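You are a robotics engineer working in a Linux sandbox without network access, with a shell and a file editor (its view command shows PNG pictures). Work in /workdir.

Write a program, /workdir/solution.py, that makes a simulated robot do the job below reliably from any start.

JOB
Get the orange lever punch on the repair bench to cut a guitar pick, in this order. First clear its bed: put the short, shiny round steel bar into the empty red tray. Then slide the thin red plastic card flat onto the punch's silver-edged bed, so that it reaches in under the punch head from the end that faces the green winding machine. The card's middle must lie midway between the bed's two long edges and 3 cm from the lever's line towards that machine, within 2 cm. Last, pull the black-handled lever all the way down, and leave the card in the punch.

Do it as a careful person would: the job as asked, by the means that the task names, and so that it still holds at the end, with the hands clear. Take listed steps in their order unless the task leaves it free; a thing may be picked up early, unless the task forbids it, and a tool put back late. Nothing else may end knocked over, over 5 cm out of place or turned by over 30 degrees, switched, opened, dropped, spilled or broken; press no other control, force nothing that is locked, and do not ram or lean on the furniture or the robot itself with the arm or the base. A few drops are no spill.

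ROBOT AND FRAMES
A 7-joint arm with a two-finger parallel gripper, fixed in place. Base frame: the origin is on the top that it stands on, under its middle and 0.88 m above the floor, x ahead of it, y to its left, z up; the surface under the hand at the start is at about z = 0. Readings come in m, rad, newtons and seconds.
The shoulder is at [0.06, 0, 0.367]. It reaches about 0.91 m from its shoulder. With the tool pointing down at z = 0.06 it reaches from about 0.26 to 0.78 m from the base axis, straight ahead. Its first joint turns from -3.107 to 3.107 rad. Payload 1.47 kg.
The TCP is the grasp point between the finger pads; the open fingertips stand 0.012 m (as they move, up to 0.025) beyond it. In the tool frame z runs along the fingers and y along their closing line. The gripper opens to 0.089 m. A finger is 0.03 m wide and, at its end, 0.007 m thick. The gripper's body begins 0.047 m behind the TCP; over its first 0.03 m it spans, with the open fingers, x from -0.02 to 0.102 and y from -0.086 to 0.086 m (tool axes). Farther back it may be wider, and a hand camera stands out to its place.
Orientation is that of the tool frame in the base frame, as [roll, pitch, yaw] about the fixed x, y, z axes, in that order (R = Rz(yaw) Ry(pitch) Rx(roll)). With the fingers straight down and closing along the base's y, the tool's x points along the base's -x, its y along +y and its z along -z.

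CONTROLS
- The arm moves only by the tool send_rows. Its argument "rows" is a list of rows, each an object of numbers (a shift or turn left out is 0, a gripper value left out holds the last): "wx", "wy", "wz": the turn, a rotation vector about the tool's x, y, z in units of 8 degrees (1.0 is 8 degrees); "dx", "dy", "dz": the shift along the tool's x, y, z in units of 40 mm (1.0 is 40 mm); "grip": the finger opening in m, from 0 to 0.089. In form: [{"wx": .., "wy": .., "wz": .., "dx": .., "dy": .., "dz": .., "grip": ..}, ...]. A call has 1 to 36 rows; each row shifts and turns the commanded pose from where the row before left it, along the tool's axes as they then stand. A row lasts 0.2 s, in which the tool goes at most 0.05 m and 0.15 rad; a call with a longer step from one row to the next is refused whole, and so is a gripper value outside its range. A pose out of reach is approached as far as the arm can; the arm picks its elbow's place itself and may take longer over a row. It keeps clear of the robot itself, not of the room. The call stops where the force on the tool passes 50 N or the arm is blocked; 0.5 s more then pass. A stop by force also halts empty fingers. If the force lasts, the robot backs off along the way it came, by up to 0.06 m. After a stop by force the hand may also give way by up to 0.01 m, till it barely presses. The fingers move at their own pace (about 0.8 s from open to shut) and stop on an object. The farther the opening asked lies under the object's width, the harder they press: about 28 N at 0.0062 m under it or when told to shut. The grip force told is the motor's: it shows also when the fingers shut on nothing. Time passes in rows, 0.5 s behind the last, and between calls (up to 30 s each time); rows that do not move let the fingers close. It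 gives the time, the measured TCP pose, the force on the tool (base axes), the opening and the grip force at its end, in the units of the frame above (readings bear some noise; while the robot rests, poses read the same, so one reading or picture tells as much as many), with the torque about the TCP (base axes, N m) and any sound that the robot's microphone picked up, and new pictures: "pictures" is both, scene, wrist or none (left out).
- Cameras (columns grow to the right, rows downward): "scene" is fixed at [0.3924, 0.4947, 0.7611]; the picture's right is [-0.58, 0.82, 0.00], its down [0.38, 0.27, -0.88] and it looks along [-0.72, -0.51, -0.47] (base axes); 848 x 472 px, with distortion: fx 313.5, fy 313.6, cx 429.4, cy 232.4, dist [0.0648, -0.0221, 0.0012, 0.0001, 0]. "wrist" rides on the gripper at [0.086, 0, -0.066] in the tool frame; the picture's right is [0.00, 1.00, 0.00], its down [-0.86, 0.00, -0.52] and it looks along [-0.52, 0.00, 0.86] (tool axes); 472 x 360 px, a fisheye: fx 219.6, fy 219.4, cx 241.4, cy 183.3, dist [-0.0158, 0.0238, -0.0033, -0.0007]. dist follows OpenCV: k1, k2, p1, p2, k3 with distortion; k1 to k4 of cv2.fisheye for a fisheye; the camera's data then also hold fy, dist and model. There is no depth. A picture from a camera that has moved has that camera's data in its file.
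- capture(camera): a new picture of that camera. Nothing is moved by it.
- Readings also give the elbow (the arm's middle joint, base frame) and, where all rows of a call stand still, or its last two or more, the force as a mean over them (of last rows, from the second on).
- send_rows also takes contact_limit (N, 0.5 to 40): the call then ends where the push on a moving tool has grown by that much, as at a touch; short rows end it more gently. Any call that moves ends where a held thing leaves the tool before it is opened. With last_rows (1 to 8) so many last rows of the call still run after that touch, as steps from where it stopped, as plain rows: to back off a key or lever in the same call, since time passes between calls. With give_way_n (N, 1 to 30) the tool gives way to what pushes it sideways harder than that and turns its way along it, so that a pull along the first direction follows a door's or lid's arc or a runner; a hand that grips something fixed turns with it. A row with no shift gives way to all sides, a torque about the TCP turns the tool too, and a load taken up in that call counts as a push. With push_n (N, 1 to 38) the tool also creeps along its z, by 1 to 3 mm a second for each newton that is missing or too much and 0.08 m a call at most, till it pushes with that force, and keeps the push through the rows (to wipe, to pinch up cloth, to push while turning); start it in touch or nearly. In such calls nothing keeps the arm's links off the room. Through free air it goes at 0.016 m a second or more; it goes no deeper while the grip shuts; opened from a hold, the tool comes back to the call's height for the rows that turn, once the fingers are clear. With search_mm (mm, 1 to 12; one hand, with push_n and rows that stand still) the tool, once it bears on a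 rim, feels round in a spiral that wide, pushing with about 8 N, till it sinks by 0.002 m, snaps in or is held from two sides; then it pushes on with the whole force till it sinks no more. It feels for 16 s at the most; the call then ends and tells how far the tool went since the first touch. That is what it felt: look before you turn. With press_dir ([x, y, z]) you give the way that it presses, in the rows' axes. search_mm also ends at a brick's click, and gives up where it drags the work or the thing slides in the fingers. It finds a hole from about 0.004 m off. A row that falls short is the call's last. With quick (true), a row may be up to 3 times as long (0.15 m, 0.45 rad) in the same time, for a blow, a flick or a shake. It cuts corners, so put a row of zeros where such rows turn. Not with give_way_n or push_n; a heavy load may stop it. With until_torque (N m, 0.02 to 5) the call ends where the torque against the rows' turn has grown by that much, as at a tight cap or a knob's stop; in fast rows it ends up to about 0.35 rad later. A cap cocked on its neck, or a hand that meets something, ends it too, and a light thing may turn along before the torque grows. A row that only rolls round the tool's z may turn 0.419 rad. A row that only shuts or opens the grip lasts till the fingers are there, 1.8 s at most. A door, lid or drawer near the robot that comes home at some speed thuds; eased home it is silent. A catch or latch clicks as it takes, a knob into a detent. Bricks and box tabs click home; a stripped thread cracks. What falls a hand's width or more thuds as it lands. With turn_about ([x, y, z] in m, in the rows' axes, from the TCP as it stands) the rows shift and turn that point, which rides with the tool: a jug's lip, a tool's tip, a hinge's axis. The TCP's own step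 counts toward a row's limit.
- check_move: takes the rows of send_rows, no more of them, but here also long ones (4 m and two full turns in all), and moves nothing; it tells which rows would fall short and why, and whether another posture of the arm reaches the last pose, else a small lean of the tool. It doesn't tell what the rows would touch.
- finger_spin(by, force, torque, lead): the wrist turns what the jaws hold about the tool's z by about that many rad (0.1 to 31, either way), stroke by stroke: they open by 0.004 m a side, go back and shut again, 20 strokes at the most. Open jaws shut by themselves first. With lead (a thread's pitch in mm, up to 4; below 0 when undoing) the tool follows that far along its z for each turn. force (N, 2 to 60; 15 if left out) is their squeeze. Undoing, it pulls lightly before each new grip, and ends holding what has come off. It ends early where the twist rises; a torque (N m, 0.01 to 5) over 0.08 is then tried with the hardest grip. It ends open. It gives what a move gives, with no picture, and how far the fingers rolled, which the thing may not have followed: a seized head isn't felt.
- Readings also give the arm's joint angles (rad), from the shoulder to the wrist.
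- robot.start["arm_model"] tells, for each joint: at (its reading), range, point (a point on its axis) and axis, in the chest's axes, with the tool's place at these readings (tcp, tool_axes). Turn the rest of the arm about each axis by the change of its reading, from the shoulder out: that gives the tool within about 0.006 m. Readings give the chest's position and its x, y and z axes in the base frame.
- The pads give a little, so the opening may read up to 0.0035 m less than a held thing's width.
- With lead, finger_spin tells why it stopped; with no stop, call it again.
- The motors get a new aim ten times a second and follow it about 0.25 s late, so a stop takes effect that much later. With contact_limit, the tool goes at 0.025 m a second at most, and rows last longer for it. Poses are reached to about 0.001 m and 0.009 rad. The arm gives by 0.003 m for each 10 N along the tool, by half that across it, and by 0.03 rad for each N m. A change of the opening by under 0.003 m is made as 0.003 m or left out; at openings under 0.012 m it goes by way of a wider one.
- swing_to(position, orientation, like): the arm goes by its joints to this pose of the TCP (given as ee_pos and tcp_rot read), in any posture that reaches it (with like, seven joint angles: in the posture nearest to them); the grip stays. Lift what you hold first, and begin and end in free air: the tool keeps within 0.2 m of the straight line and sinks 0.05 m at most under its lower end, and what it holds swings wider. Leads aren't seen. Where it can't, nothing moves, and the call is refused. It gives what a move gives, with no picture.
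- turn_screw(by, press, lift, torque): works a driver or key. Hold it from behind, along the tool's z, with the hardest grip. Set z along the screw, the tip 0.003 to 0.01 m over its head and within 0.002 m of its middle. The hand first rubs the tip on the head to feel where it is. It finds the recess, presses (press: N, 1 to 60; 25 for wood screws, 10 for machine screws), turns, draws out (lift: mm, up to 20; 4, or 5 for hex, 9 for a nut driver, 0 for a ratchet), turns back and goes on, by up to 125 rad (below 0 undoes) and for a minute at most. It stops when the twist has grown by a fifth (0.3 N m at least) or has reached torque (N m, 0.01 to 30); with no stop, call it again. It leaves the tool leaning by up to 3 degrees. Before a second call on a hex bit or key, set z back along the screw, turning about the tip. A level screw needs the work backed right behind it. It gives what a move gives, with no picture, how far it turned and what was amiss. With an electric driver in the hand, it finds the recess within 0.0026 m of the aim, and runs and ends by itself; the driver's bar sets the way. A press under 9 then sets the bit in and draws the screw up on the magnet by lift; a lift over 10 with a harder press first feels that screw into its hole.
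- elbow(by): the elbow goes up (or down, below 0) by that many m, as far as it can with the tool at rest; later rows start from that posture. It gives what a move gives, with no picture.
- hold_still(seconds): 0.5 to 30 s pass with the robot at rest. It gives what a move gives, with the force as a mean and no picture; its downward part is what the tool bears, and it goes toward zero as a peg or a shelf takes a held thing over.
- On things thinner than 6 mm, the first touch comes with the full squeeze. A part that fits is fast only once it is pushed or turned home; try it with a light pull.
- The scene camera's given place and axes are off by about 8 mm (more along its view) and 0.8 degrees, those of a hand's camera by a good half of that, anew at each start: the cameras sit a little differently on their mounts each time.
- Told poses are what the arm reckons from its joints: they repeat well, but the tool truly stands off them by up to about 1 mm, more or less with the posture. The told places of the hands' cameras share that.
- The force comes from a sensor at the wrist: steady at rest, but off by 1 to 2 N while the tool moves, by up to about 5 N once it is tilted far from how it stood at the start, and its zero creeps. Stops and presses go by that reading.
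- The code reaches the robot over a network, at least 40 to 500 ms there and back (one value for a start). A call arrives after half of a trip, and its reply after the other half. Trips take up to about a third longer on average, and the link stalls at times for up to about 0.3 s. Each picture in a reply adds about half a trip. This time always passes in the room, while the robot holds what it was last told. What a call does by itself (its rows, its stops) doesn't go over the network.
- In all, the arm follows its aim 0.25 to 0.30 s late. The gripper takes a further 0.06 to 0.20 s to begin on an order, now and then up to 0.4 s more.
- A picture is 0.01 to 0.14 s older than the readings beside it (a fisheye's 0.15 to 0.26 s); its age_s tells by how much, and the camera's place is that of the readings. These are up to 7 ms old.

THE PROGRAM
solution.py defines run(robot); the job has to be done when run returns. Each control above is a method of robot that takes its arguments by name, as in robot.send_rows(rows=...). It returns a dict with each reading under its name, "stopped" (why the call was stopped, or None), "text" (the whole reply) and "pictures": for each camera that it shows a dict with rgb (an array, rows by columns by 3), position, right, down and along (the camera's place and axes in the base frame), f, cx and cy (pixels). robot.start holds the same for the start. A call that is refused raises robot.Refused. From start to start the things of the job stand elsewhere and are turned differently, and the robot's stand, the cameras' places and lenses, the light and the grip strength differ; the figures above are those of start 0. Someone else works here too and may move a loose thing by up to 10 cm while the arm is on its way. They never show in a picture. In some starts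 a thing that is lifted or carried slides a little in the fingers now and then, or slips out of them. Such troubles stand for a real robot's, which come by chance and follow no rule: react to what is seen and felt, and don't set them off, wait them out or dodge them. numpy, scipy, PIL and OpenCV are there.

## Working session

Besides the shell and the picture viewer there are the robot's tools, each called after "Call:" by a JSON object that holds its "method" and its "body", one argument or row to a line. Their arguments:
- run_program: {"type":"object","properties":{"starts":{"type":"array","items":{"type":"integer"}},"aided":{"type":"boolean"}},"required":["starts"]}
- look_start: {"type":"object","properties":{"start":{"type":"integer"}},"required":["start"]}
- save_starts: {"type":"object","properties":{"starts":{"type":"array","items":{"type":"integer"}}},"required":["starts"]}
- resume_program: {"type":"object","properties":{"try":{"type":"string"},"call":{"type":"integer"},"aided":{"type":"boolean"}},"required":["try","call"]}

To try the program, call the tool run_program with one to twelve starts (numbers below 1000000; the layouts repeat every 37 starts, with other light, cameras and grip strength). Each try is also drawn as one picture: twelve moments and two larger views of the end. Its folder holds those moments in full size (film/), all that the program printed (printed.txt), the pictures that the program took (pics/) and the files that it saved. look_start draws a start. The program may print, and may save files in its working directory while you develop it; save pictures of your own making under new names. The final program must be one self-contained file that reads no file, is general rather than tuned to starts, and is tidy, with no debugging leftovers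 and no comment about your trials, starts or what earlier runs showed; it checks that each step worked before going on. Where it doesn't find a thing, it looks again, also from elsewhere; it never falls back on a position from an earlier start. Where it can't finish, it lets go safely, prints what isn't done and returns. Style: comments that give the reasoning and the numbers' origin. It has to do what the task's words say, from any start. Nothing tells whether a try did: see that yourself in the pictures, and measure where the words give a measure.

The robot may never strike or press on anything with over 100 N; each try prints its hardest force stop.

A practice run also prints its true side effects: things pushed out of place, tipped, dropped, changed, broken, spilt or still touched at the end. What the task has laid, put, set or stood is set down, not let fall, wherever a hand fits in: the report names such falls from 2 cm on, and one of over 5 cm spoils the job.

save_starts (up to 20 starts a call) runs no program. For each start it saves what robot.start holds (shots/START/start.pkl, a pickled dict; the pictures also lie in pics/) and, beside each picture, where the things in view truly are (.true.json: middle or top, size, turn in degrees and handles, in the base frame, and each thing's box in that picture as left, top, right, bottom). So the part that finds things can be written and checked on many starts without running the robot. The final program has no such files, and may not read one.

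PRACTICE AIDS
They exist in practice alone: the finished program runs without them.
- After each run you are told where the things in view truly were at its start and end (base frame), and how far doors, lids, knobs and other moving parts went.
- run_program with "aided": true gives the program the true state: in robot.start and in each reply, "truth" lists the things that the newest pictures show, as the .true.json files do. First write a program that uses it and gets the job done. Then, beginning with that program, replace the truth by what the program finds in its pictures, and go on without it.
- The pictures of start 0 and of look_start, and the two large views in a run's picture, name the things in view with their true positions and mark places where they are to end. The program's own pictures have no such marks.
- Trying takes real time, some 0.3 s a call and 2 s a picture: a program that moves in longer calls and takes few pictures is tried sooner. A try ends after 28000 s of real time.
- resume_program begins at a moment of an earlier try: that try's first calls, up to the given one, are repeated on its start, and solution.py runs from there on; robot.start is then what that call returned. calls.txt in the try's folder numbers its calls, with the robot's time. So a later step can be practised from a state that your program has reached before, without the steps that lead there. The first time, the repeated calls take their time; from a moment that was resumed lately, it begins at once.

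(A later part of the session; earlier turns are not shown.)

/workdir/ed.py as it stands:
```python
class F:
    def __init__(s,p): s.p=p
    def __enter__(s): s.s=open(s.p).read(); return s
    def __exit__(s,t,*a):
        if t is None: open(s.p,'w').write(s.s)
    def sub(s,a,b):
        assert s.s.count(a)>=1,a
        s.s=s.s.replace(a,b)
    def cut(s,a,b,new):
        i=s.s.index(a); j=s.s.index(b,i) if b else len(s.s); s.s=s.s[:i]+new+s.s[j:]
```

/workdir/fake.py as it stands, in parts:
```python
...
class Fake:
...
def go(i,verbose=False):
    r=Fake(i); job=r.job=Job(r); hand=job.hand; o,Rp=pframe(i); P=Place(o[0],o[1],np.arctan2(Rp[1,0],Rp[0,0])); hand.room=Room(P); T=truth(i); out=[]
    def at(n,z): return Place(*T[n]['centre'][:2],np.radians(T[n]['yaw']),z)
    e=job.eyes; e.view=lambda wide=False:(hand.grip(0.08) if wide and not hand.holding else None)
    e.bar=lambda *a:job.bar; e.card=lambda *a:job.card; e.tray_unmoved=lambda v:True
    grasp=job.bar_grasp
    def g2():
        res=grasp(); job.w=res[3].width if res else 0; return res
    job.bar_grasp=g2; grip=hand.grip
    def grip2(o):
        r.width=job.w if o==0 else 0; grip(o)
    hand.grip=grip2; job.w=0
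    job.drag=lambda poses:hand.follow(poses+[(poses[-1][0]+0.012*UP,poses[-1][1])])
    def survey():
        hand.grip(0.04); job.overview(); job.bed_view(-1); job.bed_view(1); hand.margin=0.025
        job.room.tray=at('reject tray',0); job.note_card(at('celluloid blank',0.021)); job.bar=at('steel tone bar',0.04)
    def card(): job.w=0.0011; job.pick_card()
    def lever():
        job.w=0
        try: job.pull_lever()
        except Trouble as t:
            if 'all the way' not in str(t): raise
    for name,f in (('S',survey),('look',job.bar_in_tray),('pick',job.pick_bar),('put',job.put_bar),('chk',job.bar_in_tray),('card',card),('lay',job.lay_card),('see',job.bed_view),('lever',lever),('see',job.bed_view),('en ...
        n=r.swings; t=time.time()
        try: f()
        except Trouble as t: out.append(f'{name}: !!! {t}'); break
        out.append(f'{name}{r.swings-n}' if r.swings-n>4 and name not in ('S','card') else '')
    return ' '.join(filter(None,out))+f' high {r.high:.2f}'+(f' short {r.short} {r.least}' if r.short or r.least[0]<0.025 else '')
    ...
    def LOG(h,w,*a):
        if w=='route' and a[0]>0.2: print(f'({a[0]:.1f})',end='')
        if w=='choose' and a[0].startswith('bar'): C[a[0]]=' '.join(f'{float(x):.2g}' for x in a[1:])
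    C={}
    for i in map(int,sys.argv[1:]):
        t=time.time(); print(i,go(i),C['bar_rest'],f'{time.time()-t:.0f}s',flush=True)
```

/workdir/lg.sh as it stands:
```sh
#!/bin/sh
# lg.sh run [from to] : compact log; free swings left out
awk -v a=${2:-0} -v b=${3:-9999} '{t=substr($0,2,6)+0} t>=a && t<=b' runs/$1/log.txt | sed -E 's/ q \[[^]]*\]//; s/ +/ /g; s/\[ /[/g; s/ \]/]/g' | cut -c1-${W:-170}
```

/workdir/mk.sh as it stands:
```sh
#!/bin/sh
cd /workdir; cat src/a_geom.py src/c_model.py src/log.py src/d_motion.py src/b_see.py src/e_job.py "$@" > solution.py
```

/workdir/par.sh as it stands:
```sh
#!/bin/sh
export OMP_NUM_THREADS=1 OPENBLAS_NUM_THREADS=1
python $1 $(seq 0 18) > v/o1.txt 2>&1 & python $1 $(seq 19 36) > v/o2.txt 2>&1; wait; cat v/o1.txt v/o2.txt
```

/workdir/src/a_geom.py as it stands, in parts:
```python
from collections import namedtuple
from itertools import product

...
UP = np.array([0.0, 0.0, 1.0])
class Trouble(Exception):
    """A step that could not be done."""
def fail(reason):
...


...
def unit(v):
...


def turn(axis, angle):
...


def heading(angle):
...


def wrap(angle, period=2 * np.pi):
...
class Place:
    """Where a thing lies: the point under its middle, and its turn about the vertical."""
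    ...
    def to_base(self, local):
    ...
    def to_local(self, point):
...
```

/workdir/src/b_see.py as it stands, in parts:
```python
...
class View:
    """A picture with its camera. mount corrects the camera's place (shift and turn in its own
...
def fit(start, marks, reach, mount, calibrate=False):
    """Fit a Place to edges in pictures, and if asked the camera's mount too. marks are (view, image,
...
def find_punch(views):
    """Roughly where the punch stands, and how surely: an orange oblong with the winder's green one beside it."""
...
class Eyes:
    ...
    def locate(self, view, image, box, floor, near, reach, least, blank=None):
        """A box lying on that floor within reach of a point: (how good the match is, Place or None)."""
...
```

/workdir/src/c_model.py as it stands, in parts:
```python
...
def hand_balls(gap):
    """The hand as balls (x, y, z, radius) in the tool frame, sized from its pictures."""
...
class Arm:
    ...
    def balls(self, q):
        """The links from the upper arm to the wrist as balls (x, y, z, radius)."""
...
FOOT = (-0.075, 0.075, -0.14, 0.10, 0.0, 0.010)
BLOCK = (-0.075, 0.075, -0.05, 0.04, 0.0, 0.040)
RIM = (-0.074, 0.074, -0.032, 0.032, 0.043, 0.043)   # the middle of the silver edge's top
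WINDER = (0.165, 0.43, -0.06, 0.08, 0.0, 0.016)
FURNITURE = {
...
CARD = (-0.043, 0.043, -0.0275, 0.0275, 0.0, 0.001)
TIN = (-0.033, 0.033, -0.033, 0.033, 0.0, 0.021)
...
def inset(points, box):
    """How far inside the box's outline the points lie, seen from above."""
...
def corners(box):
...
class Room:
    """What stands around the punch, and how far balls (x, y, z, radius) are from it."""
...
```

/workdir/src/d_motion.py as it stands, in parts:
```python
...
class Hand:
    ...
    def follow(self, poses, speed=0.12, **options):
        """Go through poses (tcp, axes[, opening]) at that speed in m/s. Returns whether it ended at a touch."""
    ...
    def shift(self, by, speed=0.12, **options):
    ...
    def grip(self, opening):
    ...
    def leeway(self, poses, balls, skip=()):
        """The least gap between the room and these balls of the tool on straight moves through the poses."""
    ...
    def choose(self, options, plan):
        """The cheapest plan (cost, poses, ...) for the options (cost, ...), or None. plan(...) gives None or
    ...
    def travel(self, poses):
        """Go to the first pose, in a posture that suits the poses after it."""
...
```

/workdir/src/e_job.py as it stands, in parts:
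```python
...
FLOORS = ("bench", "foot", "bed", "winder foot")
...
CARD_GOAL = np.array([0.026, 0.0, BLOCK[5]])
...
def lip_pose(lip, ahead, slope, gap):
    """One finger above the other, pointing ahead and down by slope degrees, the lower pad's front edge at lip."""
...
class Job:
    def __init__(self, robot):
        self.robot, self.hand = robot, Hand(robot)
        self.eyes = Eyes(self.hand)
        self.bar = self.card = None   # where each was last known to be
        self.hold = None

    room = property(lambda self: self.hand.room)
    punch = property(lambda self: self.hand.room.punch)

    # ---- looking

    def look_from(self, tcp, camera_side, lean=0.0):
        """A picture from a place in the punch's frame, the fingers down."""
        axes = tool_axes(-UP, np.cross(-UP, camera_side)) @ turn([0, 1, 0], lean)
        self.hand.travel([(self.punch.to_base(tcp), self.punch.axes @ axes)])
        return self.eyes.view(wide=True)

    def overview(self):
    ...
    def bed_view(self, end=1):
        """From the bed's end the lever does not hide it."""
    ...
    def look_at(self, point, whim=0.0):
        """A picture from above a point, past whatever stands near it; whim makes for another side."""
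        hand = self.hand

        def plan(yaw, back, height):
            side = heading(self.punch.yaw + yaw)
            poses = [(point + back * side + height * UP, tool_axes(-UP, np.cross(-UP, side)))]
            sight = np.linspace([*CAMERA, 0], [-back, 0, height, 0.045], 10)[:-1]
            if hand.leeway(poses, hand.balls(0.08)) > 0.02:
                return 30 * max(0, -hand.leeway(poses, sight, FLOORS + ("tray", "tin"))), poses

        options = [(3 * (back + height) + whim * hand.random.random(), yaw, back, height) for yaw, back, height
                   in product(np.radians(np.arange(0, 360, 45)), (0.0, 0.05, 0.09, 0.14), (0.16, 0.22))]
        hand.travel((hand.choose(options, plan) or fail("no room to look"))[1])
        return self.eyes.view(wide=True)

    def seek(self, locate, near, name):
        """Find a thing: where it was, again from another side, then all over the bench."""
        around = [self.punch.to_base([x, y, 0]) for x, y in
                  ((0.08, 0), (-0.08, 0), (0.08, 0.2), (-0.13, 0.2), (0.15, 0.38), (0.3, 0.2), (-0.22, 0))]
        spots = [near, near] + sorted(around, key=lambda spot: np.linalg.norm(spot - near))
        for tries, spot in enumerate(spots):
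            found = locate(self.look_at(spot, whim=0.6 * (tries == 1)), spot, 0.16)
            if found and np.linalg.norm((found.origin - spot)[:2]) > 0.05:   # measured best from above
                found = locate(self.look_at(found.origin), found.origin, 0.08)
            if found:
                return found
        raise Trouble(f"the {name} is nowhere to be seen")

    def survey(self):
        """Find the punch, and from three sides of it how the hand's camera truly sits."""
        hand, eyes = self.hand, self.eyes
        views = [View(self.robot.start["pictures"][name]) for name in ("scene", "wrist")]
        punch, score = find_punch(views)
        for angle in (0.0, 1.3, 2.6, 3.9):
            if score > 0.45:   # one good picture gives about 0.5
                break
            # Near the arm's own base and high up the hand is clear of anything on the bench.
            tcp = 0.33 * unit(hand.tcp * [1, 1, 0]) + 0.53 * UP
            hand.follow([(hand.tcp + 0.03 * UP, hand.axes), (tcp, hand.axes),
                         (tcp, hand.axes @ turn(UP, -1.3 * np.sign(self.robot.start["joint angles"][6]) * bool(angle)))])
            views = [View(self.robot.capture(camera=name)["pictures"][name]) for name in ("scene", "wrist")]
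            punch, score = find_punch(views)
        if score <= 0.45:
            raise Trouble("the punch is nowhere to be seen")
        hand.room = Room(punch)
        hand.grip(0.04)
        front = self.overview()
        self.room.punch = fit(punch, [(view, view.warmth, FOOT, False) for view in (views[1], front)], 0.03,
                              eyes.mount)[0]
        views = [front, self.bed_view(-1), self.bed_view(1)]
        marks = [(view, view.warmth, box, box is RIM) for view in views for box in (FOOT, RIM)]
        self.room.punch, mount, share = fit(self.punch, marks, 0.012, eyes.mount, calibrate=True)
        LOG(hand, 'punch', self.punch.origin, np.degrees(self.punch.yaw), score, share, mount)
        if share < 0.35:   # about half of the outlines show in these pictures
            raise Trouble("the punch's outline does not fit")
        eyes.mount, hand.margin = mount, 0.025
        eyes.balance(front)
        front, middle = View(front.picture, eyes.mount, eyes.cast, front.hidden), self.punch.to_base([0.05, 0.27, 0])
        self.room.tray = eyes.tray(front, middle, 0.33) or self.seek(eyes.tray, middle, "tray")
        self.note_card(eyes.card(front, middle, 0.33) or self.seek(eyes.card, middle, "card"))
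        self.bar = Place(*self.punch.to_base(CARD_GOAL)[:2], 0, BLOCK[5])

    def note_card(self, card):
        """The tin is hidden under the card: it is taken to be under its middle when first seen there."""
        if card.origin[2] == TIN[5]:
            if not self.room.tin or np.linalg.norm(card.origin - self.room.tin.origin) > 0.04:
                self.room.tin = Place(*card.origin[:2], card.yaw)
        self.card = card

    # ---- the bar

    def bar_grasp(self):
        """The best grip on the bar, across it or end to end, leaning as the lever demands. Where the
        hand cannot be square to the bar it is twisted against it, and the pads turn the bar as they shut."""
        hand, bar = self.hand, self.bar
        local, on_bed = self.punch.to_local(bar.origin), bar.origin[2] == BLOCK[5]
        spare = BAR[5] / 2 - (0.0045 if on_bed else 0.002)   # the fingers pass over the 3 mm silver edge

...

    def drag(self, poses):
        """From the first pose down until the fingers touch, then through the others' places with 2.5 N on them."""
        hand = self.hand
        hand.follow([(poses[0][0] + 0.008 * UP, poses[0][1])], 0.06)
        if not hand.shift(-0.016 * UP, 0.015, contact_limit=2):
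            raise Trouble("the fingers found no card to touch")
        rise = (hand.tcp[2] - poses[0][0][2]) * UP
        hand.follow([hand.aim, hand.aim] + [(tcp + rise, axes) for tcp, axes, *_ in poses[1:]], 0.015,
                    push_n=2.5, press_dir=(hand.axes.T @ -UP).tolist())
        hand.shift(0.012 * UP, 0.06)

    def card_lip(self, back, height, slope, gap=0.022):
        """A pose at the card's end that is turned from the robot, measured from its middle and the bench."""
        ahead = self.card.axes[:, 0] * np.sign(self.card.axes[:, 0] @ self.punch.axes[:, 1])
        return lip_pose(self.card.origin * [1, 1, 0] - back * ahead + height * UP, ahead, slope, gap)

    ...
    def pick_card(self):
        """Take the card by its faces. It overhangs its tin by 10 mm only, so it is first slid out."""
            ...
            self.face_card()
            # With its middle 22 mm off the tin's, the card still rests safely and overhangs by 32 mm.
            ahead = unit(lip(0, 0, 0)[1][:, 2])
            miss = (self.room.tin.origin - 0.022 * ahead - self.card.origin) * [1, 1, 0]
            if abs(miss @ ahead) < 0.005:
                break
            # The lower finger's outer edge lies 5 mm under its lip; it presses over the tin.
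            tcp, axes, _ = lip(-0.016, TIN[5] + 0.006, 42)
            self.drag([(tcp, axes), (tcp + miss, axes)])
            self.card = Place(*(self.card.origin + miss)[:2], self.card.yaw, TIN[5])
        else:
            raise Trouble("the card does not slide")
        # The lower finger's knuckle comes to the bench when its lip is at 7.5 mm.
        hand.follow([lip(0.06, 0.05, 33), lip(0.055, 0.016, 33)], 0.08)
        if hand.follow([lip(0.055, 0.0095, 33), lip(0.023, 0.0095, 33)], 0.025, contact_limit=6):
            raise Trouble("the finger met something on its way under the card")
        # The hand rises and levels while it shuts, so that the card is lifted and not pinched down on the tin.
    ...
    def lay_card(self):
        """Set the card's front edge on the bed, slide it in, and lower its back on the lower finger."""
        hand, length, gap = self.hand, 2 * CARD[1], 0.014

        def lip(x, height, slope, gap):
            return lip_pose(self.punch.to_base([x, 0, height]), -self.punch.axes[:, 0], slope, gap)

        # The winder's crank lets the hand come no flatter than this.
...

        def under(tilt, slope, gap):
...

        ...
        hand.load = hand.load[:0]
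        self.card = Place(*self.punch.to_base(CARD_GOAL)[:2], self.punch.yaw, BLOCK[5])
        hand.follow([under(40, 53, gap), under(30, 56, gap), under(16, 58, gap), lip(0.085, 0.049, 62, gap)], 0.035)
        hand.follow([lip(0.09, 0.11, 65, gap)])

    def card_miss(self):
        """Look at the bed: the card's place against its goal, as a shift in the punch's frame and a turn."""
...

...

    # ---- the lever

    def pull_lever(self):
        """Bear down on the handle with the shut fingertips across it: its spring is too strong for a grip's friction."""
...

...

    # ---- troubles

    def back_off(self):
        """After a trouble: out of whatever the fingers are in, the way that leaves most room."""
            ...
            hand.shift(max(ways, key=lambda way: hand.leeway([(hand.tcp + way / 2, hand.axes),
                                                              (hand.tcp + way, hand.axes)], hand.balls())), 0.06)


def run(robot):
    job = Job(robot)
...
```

```bash
cd /workdir && ./lg.sh 012_start1 | tail -n 75; grep -h -E "depth|miss" runs/012*/log.txt runs/010*/log.txt
```

```text
[66.8] move [0.0176 0.2709 0.0977] z[-0.03 -0.23 -0.97] err [-0.2 0. -0.] F [-0.2 -0.3 -0.5] gap 0.0832 
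[68.3] move [0.0756 0.2394 0.0973] z[0.16 -0.21 -0.96] err [-0.4 0.1 -1.1] F [-0.3 -0. -0.2] gap 0.0832 
[69.9] move [0.1242 0.2336 0.1027] z[0.29 -0.1 -0.95] err [0.3 -0.3 0.] F [0. 0. -0.4] gap 0.0832 
[71.5] move [0.1614 0.2438 0.1295] z[0.33 0.04 -0.94] err [0. -0.2 -0.5] F [0.1 -0.2 -0.1] gap 0.0832 
[73.2] move [0.1546 0.2561 0.1502] z[0.21 0.1 -0.97] err [-0.4 -0.2 0.4] F [0.4 0.2 -0.5] gap 0.0832 
[74.8] move [0.1111 0.2424 0.1635] z[-0. 0. -1.] err [-0.7 -0.5 -0.5] F [-0.1 -0.1 -0.2] gap 0.0832 
[74.8] see 0.034 at [-0.0294 0.24 0.004] yaw -8.5 score 0.71 share 0.56
[74.8] see 0.034 at [0.0056 0.2408 0.04] yaw -3.2 score 0.52 share 0.29
[77.3] move [0.1113 0.2429 0.1634] z[-0. 0. -1.] err [-0.5 -0.1 -0.6] F [0.3 0. -0.5] gap 0.0224 
[77.3] route 0.0 61.0
[79.3] move [0.0732 0.2281 0.224] z[-0.15 0.14 -0.98] err [-0.2 0. -0.1] F [-0.2 -0.6 -0.2] gap 0.0224 
[80.9] move [0.0211 0.2321 0.3044] z[-0.26 0.29 -0.92] err [0.1 0.1 -0.2] F [0.3 0.2 -0.4] gap 0.0224 
[82.5] move [-0.0489 0.1736 0.2684] z[-0.15 0.51 -0.85] err [-0.3 -0.4 0.] F [0.2 -0.2 0.] gap 0.0224 
[84.3] move [-0.1413 0.2003 0.1046] z[0. 0.74 -0.67] err [0. 0.6 -0.3] F [0.6 0.2 0.2] gap 0.0224 
[84.3] see 0.043 at [-0.1314 0.2629 0.] yaw 89.9 score 0.71 share 0.42
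[84.3] see 0.043 at [-0.1412 0.2407 0.021] yaw 89.7 score 0.82 share 0.74
[84.3] see 0.043 at [-0.1505 0.2219 0.04] yaw -90.0 score 0.66 share 0.43
[87.0] move [-0.1407 0.2455 0.0598] z[0. 0.74 -0.67] err [0.5 -0.1 -0.1] F [0.9 -0.3 0.2] gap 0.0224 
[88.7] move [-0.141 0.245 0.0526] z[0. 0.74 -0.67] err [0.2 -0.6 8.7] F [1. 0.2 1.1] gap 0.022 STOP stopped in row 5: the force on the tool changed by as much as was aske
[91.6] move [-0.1413 0.2235 0.0523] z[0. 0.74 -0.67] err [-0.1 -0.2 -0.3] F [-0.3 0.1 2.3] gap 0.022 
[92.6] move [-0.1414 0.2237 0.0636] z[0. 0.74 -0.67] err [-0.1 0.2 -0.7] F [0.9 -0.2 0.] gap 0.0224 
[93.8] move [-0.1408 0.1777 0.1046] z[0. 0.74 -0.67] err [0.7 0. -0.3] F [0.5 0. 0.] gap 0.0224 
[93.8] see 0.043 at [-0.1329 0.2256 0.] yaw 89.9 score 0.71 share 0.42
[93.8] see 0.043 at [-0.1427 0.2187 0.021] yaw 89.7 score 0.83 share 0.65
[93.8] see 0.043 at [-0.1515 0.1991 0.04] yaw 89.7 score 0.65 share 0.41
[96.6] move [-0.1426 0.1487 0.0384] z[0. 0.84 -0.54] err [0.4 -0. -0.4] F [0.2 -0.3 0.4] gap 0.0224 
[99.2] move [-0.1426 0.1811 0.0324] z[0. 0.84 -0.54] err [0.3 0.4 0.1] F [1.1 -0.2 -0.2] gap 0.0224 
[101.2] move [-0.143 0.18 0.0489] z[0. 0.95 -0.32] err [-0.1 0.3 0.4] F [0.4 -0.3 2.7] gap 0.0012 
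[102.3] move [-0.143 0.18 0.0489] z[0. 0.95 -0.32] err [-0.1 0.3 0.4] F [0.4 -0.2 2.6] gap 0.0012 
[105.7] move [-0.1429 0.1813 0.1361] z[0.01 0.74 -0.67] err [-0. 0.6 -0.1] F [0.7 -0.2 -0.3] gap 0.0012 
[105.7] route 0.2727 34.0
[108.3] move [-0.089 0.1058 0.2159] z[-0.32 0.54 -0.78] err [-0.5 -0.1 0.3] F [0.8 -0.3 0.1] gap 0.0012 
[109.9] move [0.058 0.0697 0.3136] z[-0.67 0.19 -0.71] err [-0. 0.1 -0.2] F [-0. 0.1 0.1] gap 0.0012 
[111.2] move [0.1231 0.0663 0.2778] z[-0.63 0.09 -0.77] err [0.5 0.3 -0.2] F [0.6 0.1 -0.4] gap 0.0012 
[112.7] move [0.0951 0.0002 0.1484] z[-0.64 0. -0.77] err [-0.5 0.2 -0.2] F [0.1 -0.4 -0.2] gap 0.0012 
[114.5] move [0.0751 0.0004 0.1188] z[-0.64 0. -0.77] err [-0.5 0.4 0.2] F [0. -0.4 0.] gap 0.0012 
[116.6] move [0.0762 -0.0003 0.1079] z[-0.64 0. -0.77] err [0.6 -0.3 19.3] F [0. -0.1 0.1] gap 0.0012 STOP stopped in row 7: the force on the tool changed by as much as w
[116.6] depth 0.0217
[118.4] move [0.0477 0.0007 0.1077] z[-0.65 -0. -0.76] err [-0.3 0.7 -0.1] F [0.3 -0.3 -0.1] gap 0.0012 
[119.8] move [0.0478 0.0007 0.1076] z[-0.65 -0. -0.76] err [-0.2 0.7 -0.2] F [0.4 -0.3 -0.2] gap 0.014 
[124.0] move [0.0904 0.0005 0.0737] z[-0.47 -0. -0.88] err [-0.2 0.5 -0.6] F [0. -0.4 -0.3] gap 0.014 
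[125.4] move [0.0938 0.0007 0.1358] z[-0.43 -0. -0.9] err [-0.4 0.7 0.2] F [0.4 0. -0.3] gap 0.014 
[128.6] move [0.0904 0.0202 0.1998] z[-0. -0. -1.] err [0.4 0.2 -0.2] F [0.5 -0.6 -0.3] gap 0.014 
[130.4] move [0.0905 0.0201 0.1996] z[-0. -0. -1.] err [0.5 0.1 -0.4] F [0.4 -0.6 -0.3] gap 0.0796 
[130.4] see 0.043 at [0.0258 -0.0109 0.] yaw -0.5 score 0.68 share 0.50
[130.4] see 0.043 at [0.0348 -0.0061 0.021] yaw -0.7 score 0.82 share 0.50
[130.4] see 0.043 at [0.043 -0.0013 0.04] yaw -0.7 score 0.93 share 0.69
[130.4] miss [0.017 -0.0013 -0.] -0.0124
[130.4] choose pull_lev 0.426 -1.0
[133.1] move [0.0904 0.0201 0.2005] z[-0. -0. -1.] err [0.4 0.1 0.5] F [0.6 -0.2 0.] gap 0.0 
[134.8] move [-0.0004 0.1189 0.2546] z[0. 0.41 -0.91] err [-0.4 -0.5 -0.] F [0.4 -0.2 -0.2] gap 0.0 
[140.6] move [0.0005 0.1511 0.1368] z[0. 0. -1.] err [0.5 -1.1 8.7] F [-6. 3.7 22.7] gap 0.0 
[141.6] move [0.0003 0.151 0.135] z[0. -0.01 -1.] err [0.3 -1.2 8.8] F [-4. 3.9 22.9] gap 0.0 
[141.6] lever 24.5936 22.4989 23.8701
[142.7] move [0.0006 0.1509 0.1331] z[-0. -0.02 -1.] err [0.6 -1.3 8.9] F [-4.3 4.7 23.6] gap 0.0 
[142.7] lever 25.0519 22.9502 24.7495
[143.7] move [0.0006 0.151 0.1313] z[-0. -0.02 -1.] err [0.6 -1.1 9.] F [-4.6 4.8 23.5] gap 0.0 
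[143.7] lever 25.5103 23.3785 24.7324
[144.7] move [0.0006 0.1509 0.1292] z[-0. -0.03 -1.] err [0.6 -1.1 8.8] F [-5.5 5. 24.] gap 0.0 
[144.7] lever 25.9687 23.8778 25.4458
[145.8] move [0.0007 0.151 0.1274] z[-0. -0.04 -1.] err [0.7 -1. 9.] F [-5.1 4.4 23.6] gap 0.0 
[145.8] lever 26.427 24.3057 24.8566
[146.8] move [0.0003 0.1511 0.1261] z[-0. -0.04 -1.] err [0.3 -0.8 9.6] F [-5.2 4.4 24.3] gap 0.0 
[146.8] lever 26.8854 24.6144 25.5494
[147.8] move [0.0006 0.1508 0.1239] z[0. -0.05 -1.] err [0.6 -0.9 9.3] F [-4.9 4.1 24.7] gap 0.0 
[147.8] lever 27.3438 25.1388 25.8184
[148.8] move [0.0005 0.1508 0.1223] z[0. -0.06 -1.] err [0.5 -0.8 9.7] F [-5.3 4.7 24.9] gap 0.0 
[148.8] lever 27.8021 25.5192 26.2013
[149.9] move [0.0006 0.1509 0.1212] z[-0. -0.07 -1.] err [0.6 -0.6 10.5] F [-5.5 6.6 28.6] gap 0.0 
[149.9] lever 28.2605 25.7798 30.1743
[150.9] move [0.0006 0.151 0.1211] z[-0. -0.07 -1.] err [0.6 -0.3 12.3] F [-7.7 9.6 34.5] gap 0.0 
[150.9] lever 28.7189 25.8027 36.9559
[155.1] move [-2.000e-04 1.165e-01 2.631e-01] z[0.01 0.41 -0.91] err [-0.2 1.2 -0.6] F [0.2 -0.2 0.2] gap 0.0 
[157.6] move [0.0701 0.1995 0.2794] z[0. 0.25 -0.97] err [0.1 -0.5 -0.6] F [0.3 -0.3 0.2] gap 0.0 
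[159.4] move [0.0698 0.1993 0.2799] z[-0. 0.25 -0.97] err [-0.2 -0.7 -0.1] F [0.3 0. -0.2] gap 0.0804 
[ 116.6] depth  0.0217
[ 130.4] miss   [ 0.017  -0.0013 -0.    ] -0.0124
[ 101.3] depth  0.0201
[ 113.3] miss   [ 0.0014  0.0011 -0.    ] -0.0052
[ 108.6] depth  0.0175
[ 122.0] miss   [-0.0001 -0.0006  0.    ] -0.0067
[ 103.0] depth  0.0091
[ 115.4] miss   [ 0.0002 -0.0014 -0.    ] 0.0318grep: runs/010*/log.txt: No such file or directory
```

```bash
cd /workdir && cat runs/012_start1/calls.txt | tail -n 50 | cut -c1-130; ls runs/012_start1/pics | tail -n 12; cat env.py sheet.py crop.py
```

```text
37 73.2 s swing_to
38 74.8 s swing_to
39 75.1 s capture
40 77.3 s send_rows
41 79.3 s swing_to
42 80.9 s swing_to
43 82.5 s swing_to
44 84.3 s swing_to
45 84.6 s capture
46 87.0 s send_rows
47 88.7 s send_rows
48 91.6 s send_rows
49 92.6 s send_rows
50 93.8 s swing_to
51 94.2 s capture
52 96.6 s send_rows
53 99.2 s send_rows
54 101.2 s send_rows
55 102.3 s send_rows
56 105.7 s send_rows
57 108.3 s swing_to
58 109.9 s swing_to
59 111.2 s swing_to
60 112.7 s swing_to
61 114.5 s send_rows
62 116.6 s send_rows
63 118.4 s send_rows
64 119.8 s send_rows
65 124.0 s send_rows
66 125.4 s send_rows
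67 128.6 s swing_to
68 130.4 s send_rows
69 130.7 s capture
70 133.1 s send_rows
71 134.8 s swing_to
72 140.6 s send_rows
73 141.6 s send_rows
74 142.7 s send_rows
75 143.7 s send_rows
76 144.7 s send_rows
77 145.8 s send_rows
78 146.8 s send_rows
79 147.8 s send_rows
80 148.8 s send_rows
81 149.9 s send_rows
82 150.9 s send_rows
83 155.1 s send_rows
84 157.6 s swing_to
85 159.4 s send_rows
86 159.7 s capture
036_wrist.json
036_wrist.png
050_wrist.json
050_wrist.png
058_wrist.json
058_wrist.png
065_wrist.json
065_wrist.png
088_wrist.json
088_wrist.png
109_wrist.json
109_wrist.png
from lib0 import *
def truth(i):
    T={}
    for c in ('scene','wrist'):
        for t in json.load(open(f'shots/{i%37}/pics/000_{c}.true.json'))['things']: T[t['name']]=t
    return T
def pframe(i):
    T=truth(i); yaw=np.radians(T['pick punch bed']['yaw']+180); R=Rot.from_euler('z',yaw).as_matrix()
    o=np.array(T['pick punch bed']['top'])-R@[0.026,0,0.04]
    return o,R
BOX=dict(
 plate=(-.075,.075,-.14,.10,0,.01), block=(-.075,.075,-.05,.04,0,.04), column=(-.02,.02,-.11,-.05,0,.125),
 wbase=(.16,.36,-.05,.07,0,.01), wbody=(.26,.35,-.03,.05,0,.125), crank=(.21,.26,0,.02,.08,.15),
 wall=(-.9,1.2,-.3,-.145,0,.28), sill=(-.25,1.0,-.3,-.08,.28,.31), shelf=(-1.2,-.31,-.145,.17,.365,.39),
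 bench=(-.30,1.5,-.145,.49,-.04,0), )
def wire(im,cam,b,o,R,col,sc):
    c=np.array([[x,y,z] for x in b[:2] for y in b[2:4] for z in b[4:]])
    for i in range(8):
        for j in range(i):
            if bin(i^j).count('1')==1:
                P=o+(c[i]+np.linspace(0,1,40)[:,None]*(c[j]-c[i]))@R.T
                d=P-cam['position']; ok=d@np.array(cam['along'])/np.linalg.norm(d,axis=1)>(0.2 if cam['model']=='fisheye' else 0.52)
                uv=(project(cam,P)+0.5)*sc-0.5
                for k in range(39):
                    if ok[k] and ok[k+1]: cv2.line(im,tuple(np.round(uv[k]*8).astype(int)),tuple(np.round(uv[k+1]*8).astype(int)),col,1,cv2.LINE_AA,3)
def over(cam,i,sc=2,boxes=None):
    im=cv2.resize(cam['rgb'][:,:,::-1],None,fx=sc,fy=sc,interpolation=cv2.INTER_CUBIC); o,R=pframe(i)
    for k,b in (boxes or BOX).items(): wire(im,cam,b,o,R,(0,255,255),sc)
    return im
def st(i): return pickle.load(open(f'shots/{i}/start.pkl','rb'))
def tri(obs):
    A=np.zeros((3,3));b=np.zeros(3);L=[]
    for cam,i,uv in obs:
        o,R=pframe(i); d=R.T@rays(cam,uv)[0]; p=R.T@(np.array(cam['position'])-o); M=np.eye(3)-np.outer(d,d); A+=M;b+=M@p;L.append((M,p))
    x=np.linalg.solve(A,b); return np.round(x,4),[round(np.linalg.norm(M@(x-p)),4) for M,p in L]
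if __name__=='__main__':
    T=[over(st(i)['pictures']['scene'],i,1.1) for i in (4,11,5,1)]
    cv2.imwrite('v/a.png',np.vstack([np.hstack(T[:2]),np.hstack(T[2:])]))
    d='runs/004_start4/pics/'
    T=[over(loadpic(d+f'{n}_wrist.png'),4,2) for n in ('006','015','004','001')]
    cv2.imwrite('v/b.png',np.vstack([np.hstack(T[:2]),np.hstack(T[2:])]))
import sys,cv2,glob,numpy as np
# sheet.py out scale cols files...
out,sc,cols=sys.argv[1],float(sys.argv[2]),int(sys.argv[3])
T=[]
for f in sys.argv[4:]:
    im=cv2.imread(f); im=cv2.resize(im,None,fx=sc,fy=sc,interpolation=cv2.INTER_CUBIC if sc>1 else cv2.INTER_AREA)
    cv2.putText(im,'/'.join(f.split('/')[-3::2])[:-4],(4,16),0,0.5,(0,255,255),1); T.append(im)
h=max(t.shape[0] for t in T); w=max(t.shape[1] for t in T)
T=[cv2.copyMakeBorder(t,0,h-t.shape[0],0,w-t.shape[1],0) for t in T]
while len(T)%cols: T.append(T[0]*0)
cv2.imwrite(out,np.vstack([np.hstack(T[k:k+cols]) for k in range(0,len(T),cols)]))
import pickle, json, numpy as np, cv2, sys
tiles=[]
for i in [0,1,3,4,5,11,12,17,21,35,34,29]:
    s=pickle.load(open(f'shots/{i}/start.pkl','rb'))
    T={t['name']:t for t in json.load(open(f'shots/{i}/pics/000_scene.true.json'))['things']}
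    im=s['pictures']['scene']['rgb'][:,:,::-1]
    if 'celluloid blank' not in T: continue
    b=T['celluloid blank']['box']
    cx,cy=(b[0]+b[2])//2,(b[1]+b[3])//2
    c=cv2.getRectSubPix(np.ascontiguousarray(im),(120,100),(cx,cy))
    c=cv2.resize(c,None,fx=4,fy=4,interpolation=cv2.INTER_CUBIC)
    cv2.putText(c,str(i),(5,25),0,1,(0,255,255),2)
    tiles.append(c)
while len(tiles)%4: tiles.append(tiles[0]*0)
cv2.imwrite('v/a.png',np.vstack([np.hstack(tiles[k:k+4]) for k in range(0,len(tiles),4)]))
tiles=[]
for i in [4,5,11,3]:
    s=pickle.load(open(f'shots/{i}/start.pkl','rb'))
    tiles.append(s['pictures']['scene']['rgb'][:,:,::-1])
cv2.imwrite('v/b.png',np.vstack([np.hstack(tiles[k:k+2]) for k in range(0,len(tiles),2)]))
```

```bash
cd /workdir && cat > /tmp/e1.py <<'EOF'
import sys; sys.path.insert(0,'/workdir')
from ed import F
with F('src/c_model.py') as f:
    f.sub('''WINDER = (0.165''','''RECESS = (-0.072, 0.072, -0.0305, 0.0305)           # inside the silver edge
WINDER = (0.165''')
with F('src/e_job.py') as f:
    f.sub('''        self.hold = None

    room =''','''        self.hold = None              # the grip on the bar
        self.card_touched = False

    room =''')
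    f.sub('''        """A picture from above a point, past whatever stands near it; whim makes for another side."""''',
          '''        """A picture from above a point, past whatever stands near it, or None; whim makes for another side."""''')
    f.sub('''        hand.travel((hand.choose(options, plan) or fail("no room to look"))[1])
        return self.eyes.view(wide=True)
''','''        if best := hand.choose(options, plan):
            hand.travel(best[1])
            return self.eyes.view(wide=True)
''')
    f.sub('''            found = locate(self.look_at(spot, whim=0.6 * (tries == 1)), spot, 0.16)
            if found and np.linalg.norm((found.origin - spot)[:2]) > 0.05:   # measured best from above
                found = locate(self.look_at(found.origin), found.origin, 0.08)
''','''            view = self.look_at(spot, whim=0.6 * (tries == 1))
            found = view and locate(view, spot, 0.16)
            if found and np.linalg.norm((found.origin - spot)[:2]) > 0.05:   # it is measured best from above
                view = self.look_at(found.origin)
                found = locate(view, found.origin, 0.08) if view else found
''')
    f.cut('''    def survey(self):''','''        hand.room = Room(punch)''','''    def first_look(self):
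        """The punch's rough place and a view of it: from the start, or else from higher up and other sides."""
        hand, pictures, start_axes = self.hand, self.robot.start["pictures"], self.hand.axes
        for angle in (None, 0.0, 1.2, -1.2):
            if angle is not None:
                # Near the arm's own base and high up the hand is clear of anything on the bench.
                high = 0.33 * unit(hand.tcp * [1, 1, 0]) + 0.53 * UP
                hand.follow([(hand.tcp + 0.03 * UP, hand.axes), (high, hand.axes), (high, turn(UP, angle) @ start_axes)])
                pictures = {name: self.robot.capture(camera=name)["pictures"][name] for name in ("scene", "wrist")}
            scene, wrist = View(pictures["scene"]), View(pictures["wrist"])
            punch, score = find_punch([scene, wrist])
            LOG(hand, 'first', score)
            if score > 0.45:   # one good picture gives about 0.5
                return punch, wrist
        raise Trouble("the punch is nowhere to be seen")

    def survey(self):
        """Find the punch, from three sides of it how the hand's camera truly sits, then the tray and the card."""
        hand, eyes = self.hand, self.eyes
        punch, first = self.first_look()
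''')
    f.sub('''        self.room.punch = fit(punch, [(view, view.warmth, FOOT, False) for view in (views[1], front)], 0.03,
                              eyes.mount)[0]
''','''        self.room.punch = fit(punch, [(view, view.warmth, FOOT, False) for view in (first, front)], 0.03, eyes.mount)[0]
''')
    f.sub("np.degrees(self.punch.yaw), score, share, mount)","np.degrees(self.punch.yaw), share, mount)")
    f.cut('''    def note_card(self, card):''','''    # ---- the bar''','''    def note_card(self, card):
        """The tin is hidden under the card, which lies on its middle until the fingers have moved it."""
        tin = self.room.tin
        if card.origin[2] == TIN[5]:
            if not (tin and self.card_touched) or np.linalg.norm((card.origin - tin.origin)[:2]) > 0.04:
                self.room.tin = Place(*card.origin[:2], card.yaw)
        self.card = card

''')
    f.cut('''    def drag(self, poses):''','''    def card_lip(''','''    def drag(self, start, end):
        """Touch the card in one pose, and take it along to the other with 2.5 N on it: the pads grip it
        better than what it lies on does."""
        hand = self.hand
        hand.follow([(start[0] + 0.008 * UP, start[1])], 0.06)
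        if not hand.shift(-0.016 * UP, 0.015, contact_limit=2):
            raise Trouble("the fingers found no card to touch")
        self.card_touched, rise = True, (hand.tcp[2] - start[0][2]) * UP
        hand.follow([hand.aim, hand.aim, (end[0] + rise, end[1])], 0.015,
                    push_n=2.5, press_dir=(hand.axes.T @ -UP).tolist())
        hand.shift(0.012 * UP, 0.06)

    def slide_card(self, goal):
        """Slide and turn the card to a Place nearby, under the edge of the shut fingertips."""
        hand, card = self.hand, self.card
        goal = Place(*goal.origin[:2], card.yaw + wrap(goal.yaw - card.yaw, np.pi), card.origin[2])

        def plan(offset, yaw, slope):
            # The fingertips' 7 mm of thickness lie under the pads' edge.
            lip = [offset, 0, CARD[5] + 0.007 * np.cos(np.radians(slope))]
            start, end = (lip_pose(place.to_base(lip), heading(place.yaw + yaw), slope, 0) for place in (card, goal))
            poses = [(start[0] + 0.03 * UP, start[1]), start, end, (end[0] + 0.012 * UP, end[1])]
            if (leeway := hand.leeway(poses, hand_balls(0), FLOORS)) > 0.005:
                return 80 * max(0, 0.015 - leeway), poses

        options = [(20 * abs(offset) + 0.2 * abs(np.sin(yaw)) + 0.01 * abs(slope - 60), offset, yaw, slope)
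                   for offset, yaw, slope in product(np.arange(-3, 4) * 0.01, np.radians(np.arange(0, 360, 30)),
                                                     (45, 60, 75))]
        _, poses = hand.choose(options, plan) or fail("no room to slide the card")
        hand.grip(0)
        hand.travel(poses)
        self.drag(*poses[1:3])
        self.card = goal

''')
    f.sub("self.drag([(tcp, axes), (tcp + miss, axes)])","self.drag((tcp, axes), (tcp + miss, axes))")
    f.sub('''        self.card = Place(*self.punch.to_base(CARD_GOAL)[:2], self.punch.yaw, BLOCK[5])
        hand.follow([under(40''','''        self.card = self.card_goal
        hand.follow([under(40''')
    f.sub('''    punch = property(lambda self: self.hand.room.punch)
''','''    punch = property(lambda self: self.hand.room.punch)
    card_goal = property(lambda self: Place(*self.punch.to_base(CARD_GOAL)[:2], self.punch.yaw, BLOCK[5]))
''')
    f.cut('''    def card_miss(self):''','''    # ---- the lever''','''    def card_seated(self):
        """Look whether the card lies at its goal, and flat, which is inside the silver edge (to 1.5 mm)."""
        near = self.card_goal.origin
        self.note_card(self.eyes.card(self.bed_view(), near, 0.12) or self.seek(self.eyes.card, near, "card"))
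        LOG(self.hand, 'miss', self.punch.to_local(self.card.origin) - CARD_GOAL, np.degrees(wrap(self.card.yaw - self.punch.yaw, np.pi)))
        inside = inset(self.punch.to_local(self.card.to_base(corners(CARD))), RECESS).min() > -0.0015
        return inside and self.card.near(self.card_goal, 0.006, 0.1)

    def load_card(self):
        if self.hand.holding or self.card.origin[2] != BLOCK[5]:
            if not self.hand.holding:
                self.pick_card()
            self.lay_card()
        for _ in range(4):
            if self.card_seated():
                return
            if self.card.origin[2] != BLOCK[5]:
                break
            self.slide_card(self.card_goal)
        raise Trouble("the card does not lie in its place")

''')
    f.sub('''    # ---- troubles
''','''    def cut_pick(self):
        self.pull_lever()
        if not self.card_seated():
            self.load_card()
            raise Trouble("the card had moved, so the lever has to be pulled again")

    # ---- troubles
''')
    f.cut('''def run(robot):''',None,'''    def give_up(self):
        """Set down what is held, on a free piece of the bench if there is a way to one."""
        hand = self.hand
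        if not hand.holding:
            return

        def plan(x, y):
            poses = [(self.punch.to_base([x, y, height]), hand.axes) for height in (0.15, 0.03)]
            if hand.leeway(poses, hand.balls(), ("bench",)) > 0.02:
                return 0, poses

        with suppress(Trouble, self.robot.Refused):
            spots = product(np.arange(-0.2, 0.21, 0.05), np.arange(0.1, 0.41, 0.05))
            hand.travel((hand.choose([(0, *spot) for spot in spots], plan) or fail("no free place"))[1])
        with suppress(Trouble, self.robot.Refused):
            hand.shift(-hand.tcp[2] * UP, 0.025, contact_limit=3)
            hand.grip(min(hand.gap + 0.02, 0.088))
            self.back_off()


def run(robot):
    job = Job(robot)
    steps = [(job.survey, "finding the punch and the loose things"), (job.clear_bed, "putting the bar into the tray"),
             (job.load_card, "sliding the card into the punch"), (job.cut_pick, "pulling the lever")]
    for number, (step, name) in enumerate(steps):
        for _ in range(5):
            try:
                step()
                break
            except (Trouble, robot.Refused) as trouble:
                print(f"{name}: {trouble}"[:150])
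                LOG(job.hand, 'TROUBLE', str(trouble)[:100])
                with suppress(Trouble, robot.Refused):
                    job.back_off()
        else:
            job.give_up()
            print("Not done:", "; ".join(name for _, name in steps[number:]))
            return
    print("Done.")
''')
    f.sub('''hand.balls())), 0.06)


    def give_up''','''hand.balls())), 0.06)

    def give_up''')
with F('src/a_geom.py') as f:
    f.sub("from itertools","from contextlib import suppress\nfrom itertools")
with F('fake.py') as f:
    f.sub("job.drag=lambda poses:hand.follow(poses+[(poses[-1][0]+0.012*UP,poses[-1][1])])","job.drag=lambda a,b:(setattr(job,'card_touched',True),hand.follow([a,b,(b[0]+0.012*UP,b[1])]))")
    f.sub("""('see',job.bed_view),('lever',lever),('see',job.bed_view),('end',job.overview))""","""('see',job.bed_view),('slide',slide),('see',job.bed_view),('lever',lever),('see',job.bed_view))""")
    f.sub("    def lever():","""    def slide():
        job.w=0; g=np.random.default_rng(i); job.card=Place(*P.to_base([g.uniform(0,0.055),g.uniform(-.015,.015),0])[:2],P.yaw+g.uniform(-.4,.4),0.04); job.slide_card(job.card_goal)
    def lever():""")
    f.sub("a[0].startswith('bar')","a[0].startswith(('bar','slide'))")
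    f.sub("C['bar_rest']","C.get('slide_ca')")
EOF
python /tmp/e1.py && ./mk.sh && ./par.sh fake.py
```

```text
0 look: !!! the bar is nowhere to be seen high 0.00 None 3s
1 look: !!! the bar is nowhere to be seen high 0.00 None 3s
2 look: !!! the bar is nowhere to be seen high 0.00 None 4s
3 look: !!! the bar is nowhere to be seen high 0.00 None 3s
4 look: !!! the bar is nowhere to be seen high 0.00 None 4s
5 look: !!! the bar is nowhere to be seen high 0.00 None 4s
6 look: !!! the bar is nowhere to be seen high 0.00 None 4s
7 look: !!! the bar is nowhere to be seen high 0.00 None 3s
8 look: !!! the bar is nowhere to be seen high 0.00 None 3s
9 look: !!! the bar is nowhere to be seen high 0.00 None 3s
10 look: !!! the bar is nowhere to be seen high 0.00 None 3s
11 look: !!! the bar is nowhere to be seen high 0.00 None 3s
12 look: !!! the bar is nowhere to be seen high 0.00 None 4s
13 look: !!! the bar is nowhere to be seen high 0.00 None 3s
14 look: !!! the bar is nowhere to be seen high 0.00 None 3s
15 look: !!! the bar is nowhere to be seen high 0.00 None 3s
16 look: !!! the bar is nowhere to be seen high 0.00 None 3s
17 look: !!! the bar is nowhere to be seen high 0.00 None 4s
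18 look: !!! the bar is nowhere to be seen high 0.00 None 4s
19 look: !!! the bar is nowhere to be seen high 0.00 None 3s
20 look: !!! the bar is nowhere to be seen high 0.00 None 3s
21 look: !!! the bar is nowhere to be seen high 0.00 None 4s
22 look: !!! the bar is nowhere to be seen high 0.00 None 3s
23 look: !!! the bar is nowhere to be seen high 0.00 None 4s
24 look: !!! the bar is nowhere to be seen high 0.00 None 3s
25 look: !!! the bar is nowhere to be seen high 0.00 None 4s
26 look: !!! the bar is nowhere to be seen high 0.00 None 4s
27 look: !!! the bar is nowhere to be seen high 0.00 None 3s
28 look: !!! the bar is nowhere to be seen high 0.00 None 4s
29 look: !!! the bar is nowhere to be seen high 0.00 None 4s
30 look: !!! the bar is nowhere to be seen high 0.00 None 3s
31 look: !!! the bar is nowhere to be seen high 0.00 None 3s
32 look: !!! the bar is nowhere to be seen high 0.00 None 3s
33 look: !!! the bar is nowhere to be seen high 0.00 None 3s
34 look: !!! the bar is nowhere to be seen high 0.00 None 3s
35 look: !!! the bar is nowhere to be seen high 0.00 None 4s
36 look: !!! the bar is nowhere to be seen high 0.00 None 3s
```

```bash
cd /workdir && sed -i 's/(hand.grip(0.08) if wide and not hand.holding else None)/((hand.grip(0.08) if wide and not hand.holding else None),1)/' fake.py && ./par.sh fake.py
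```

```text
0 put6 chk6 high 0.13 0.87 0.02 3.7 60 7s
(0.3)1 put7 chk5 high 0.18 0.56 0.01 3.1 60 14s
2 put6 lay6 high 0.12 1.1 0.03 3.1 60 10s
(0.3)3 lay5 high 0.16 1.2 0.03 3.1 60 9s
(0.4)(0.3)4  high 0.22 0.54 0.01 3.1 60 8s
5 put6 high 0.15 0.59 0.01 3.1 60 8s
(0.4)6  high 0.12 0.56 0.01 3.1 60 10s
7 put5 high 0.13 0.54 0.01 3.1 60 7s
8  high 0.15 0.75 0.02 3.1 60 9s
(0.3)(0.3)9  high 0.21 0.7 0.01 3.1 60 11s
10  high 0.11 0.77 0.01 3.1 60 8s
(0.3)11 lay5 high 0.11 1 0.03 3.1 60 10s
12 put5 high 0.16 1.1 0.03 3.1 60 8s
13  high 0.17 0.54 0.01 3.1 60 7s
14  high 0.15 0.54 0.01 3.1 60 7s
(0.4)15 put5 lay5 high 0.14 0.55 0.01 3.1 60 6s
16  high 0.16 0.87 0.02 3.7 60 6s
17  high 0.14 0.66 0.01 3.1 60 7s
(0.5)18  high 0.26 0.75 0.02 3.1 60 11s
(0.6)19 lay5 high 0.16 0.75 0.02 3.1 60 14s
(0.4)20 lay5 high 0.11 1.1 0.03 3.7 60 10s
(0.6)(0.3)21  high 0.20 0.56 0.01 3.1 60 12s
(0.3)22  high 0.15 0.87 0.02 3.7 60 7s
(0.4)23 put8 chk5 high 0.18 0.88 0.01 3.1 60 13s
24 put5 high 0.12 0.74 0.02 3.1 60 8s
(0.3)25  high 0.24 1.1 0.03 3.7 60 8s
26 lay5 high 0.15 0.87 0.02 3.7 60 9s
(0.5)27 put5 high 0.25 0.91 0.02 3.7 60 12s
28 lay6 high 0.18 0.54 0.01 3.1 60 8s
29  high 0.12 1.2 0.03 3.1 60 8s
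(0.4)30 lay5 high 0.15 1.1 0.03 3.7 60 7s
31 lay5 high 0.12 0.76 0.01 3.1 60 8s
32  high 0.18 1 0.03 3.1 60 8s
(0.3)(0.3)33  high 0.13 0.74 0.02 3.1 60 8s
(0.3)34 put5 high 0.09 1.6 0.03 3.1 60 11s
35 put5 chk6 high 0.12 0.88 0.02 3.1 60 9s
36  high 0.13 1 0.03 3.1 60 8s
```

```bash
cd /workdir && python - <<'EOF'
from ed import F
with F('src/e_job.py') as f:
    f.sub('''            return
    print("Done.")''','''            return
    with suppress(Trouble, robot.Refused):
        job.overview()   # from there the hand is clear of everything
    print("Done.")''')
EOF
./mk.sh; python -c "import ast;ast.parse(open('/workdir/solution.py').read())"
```

```text
(no output)
```

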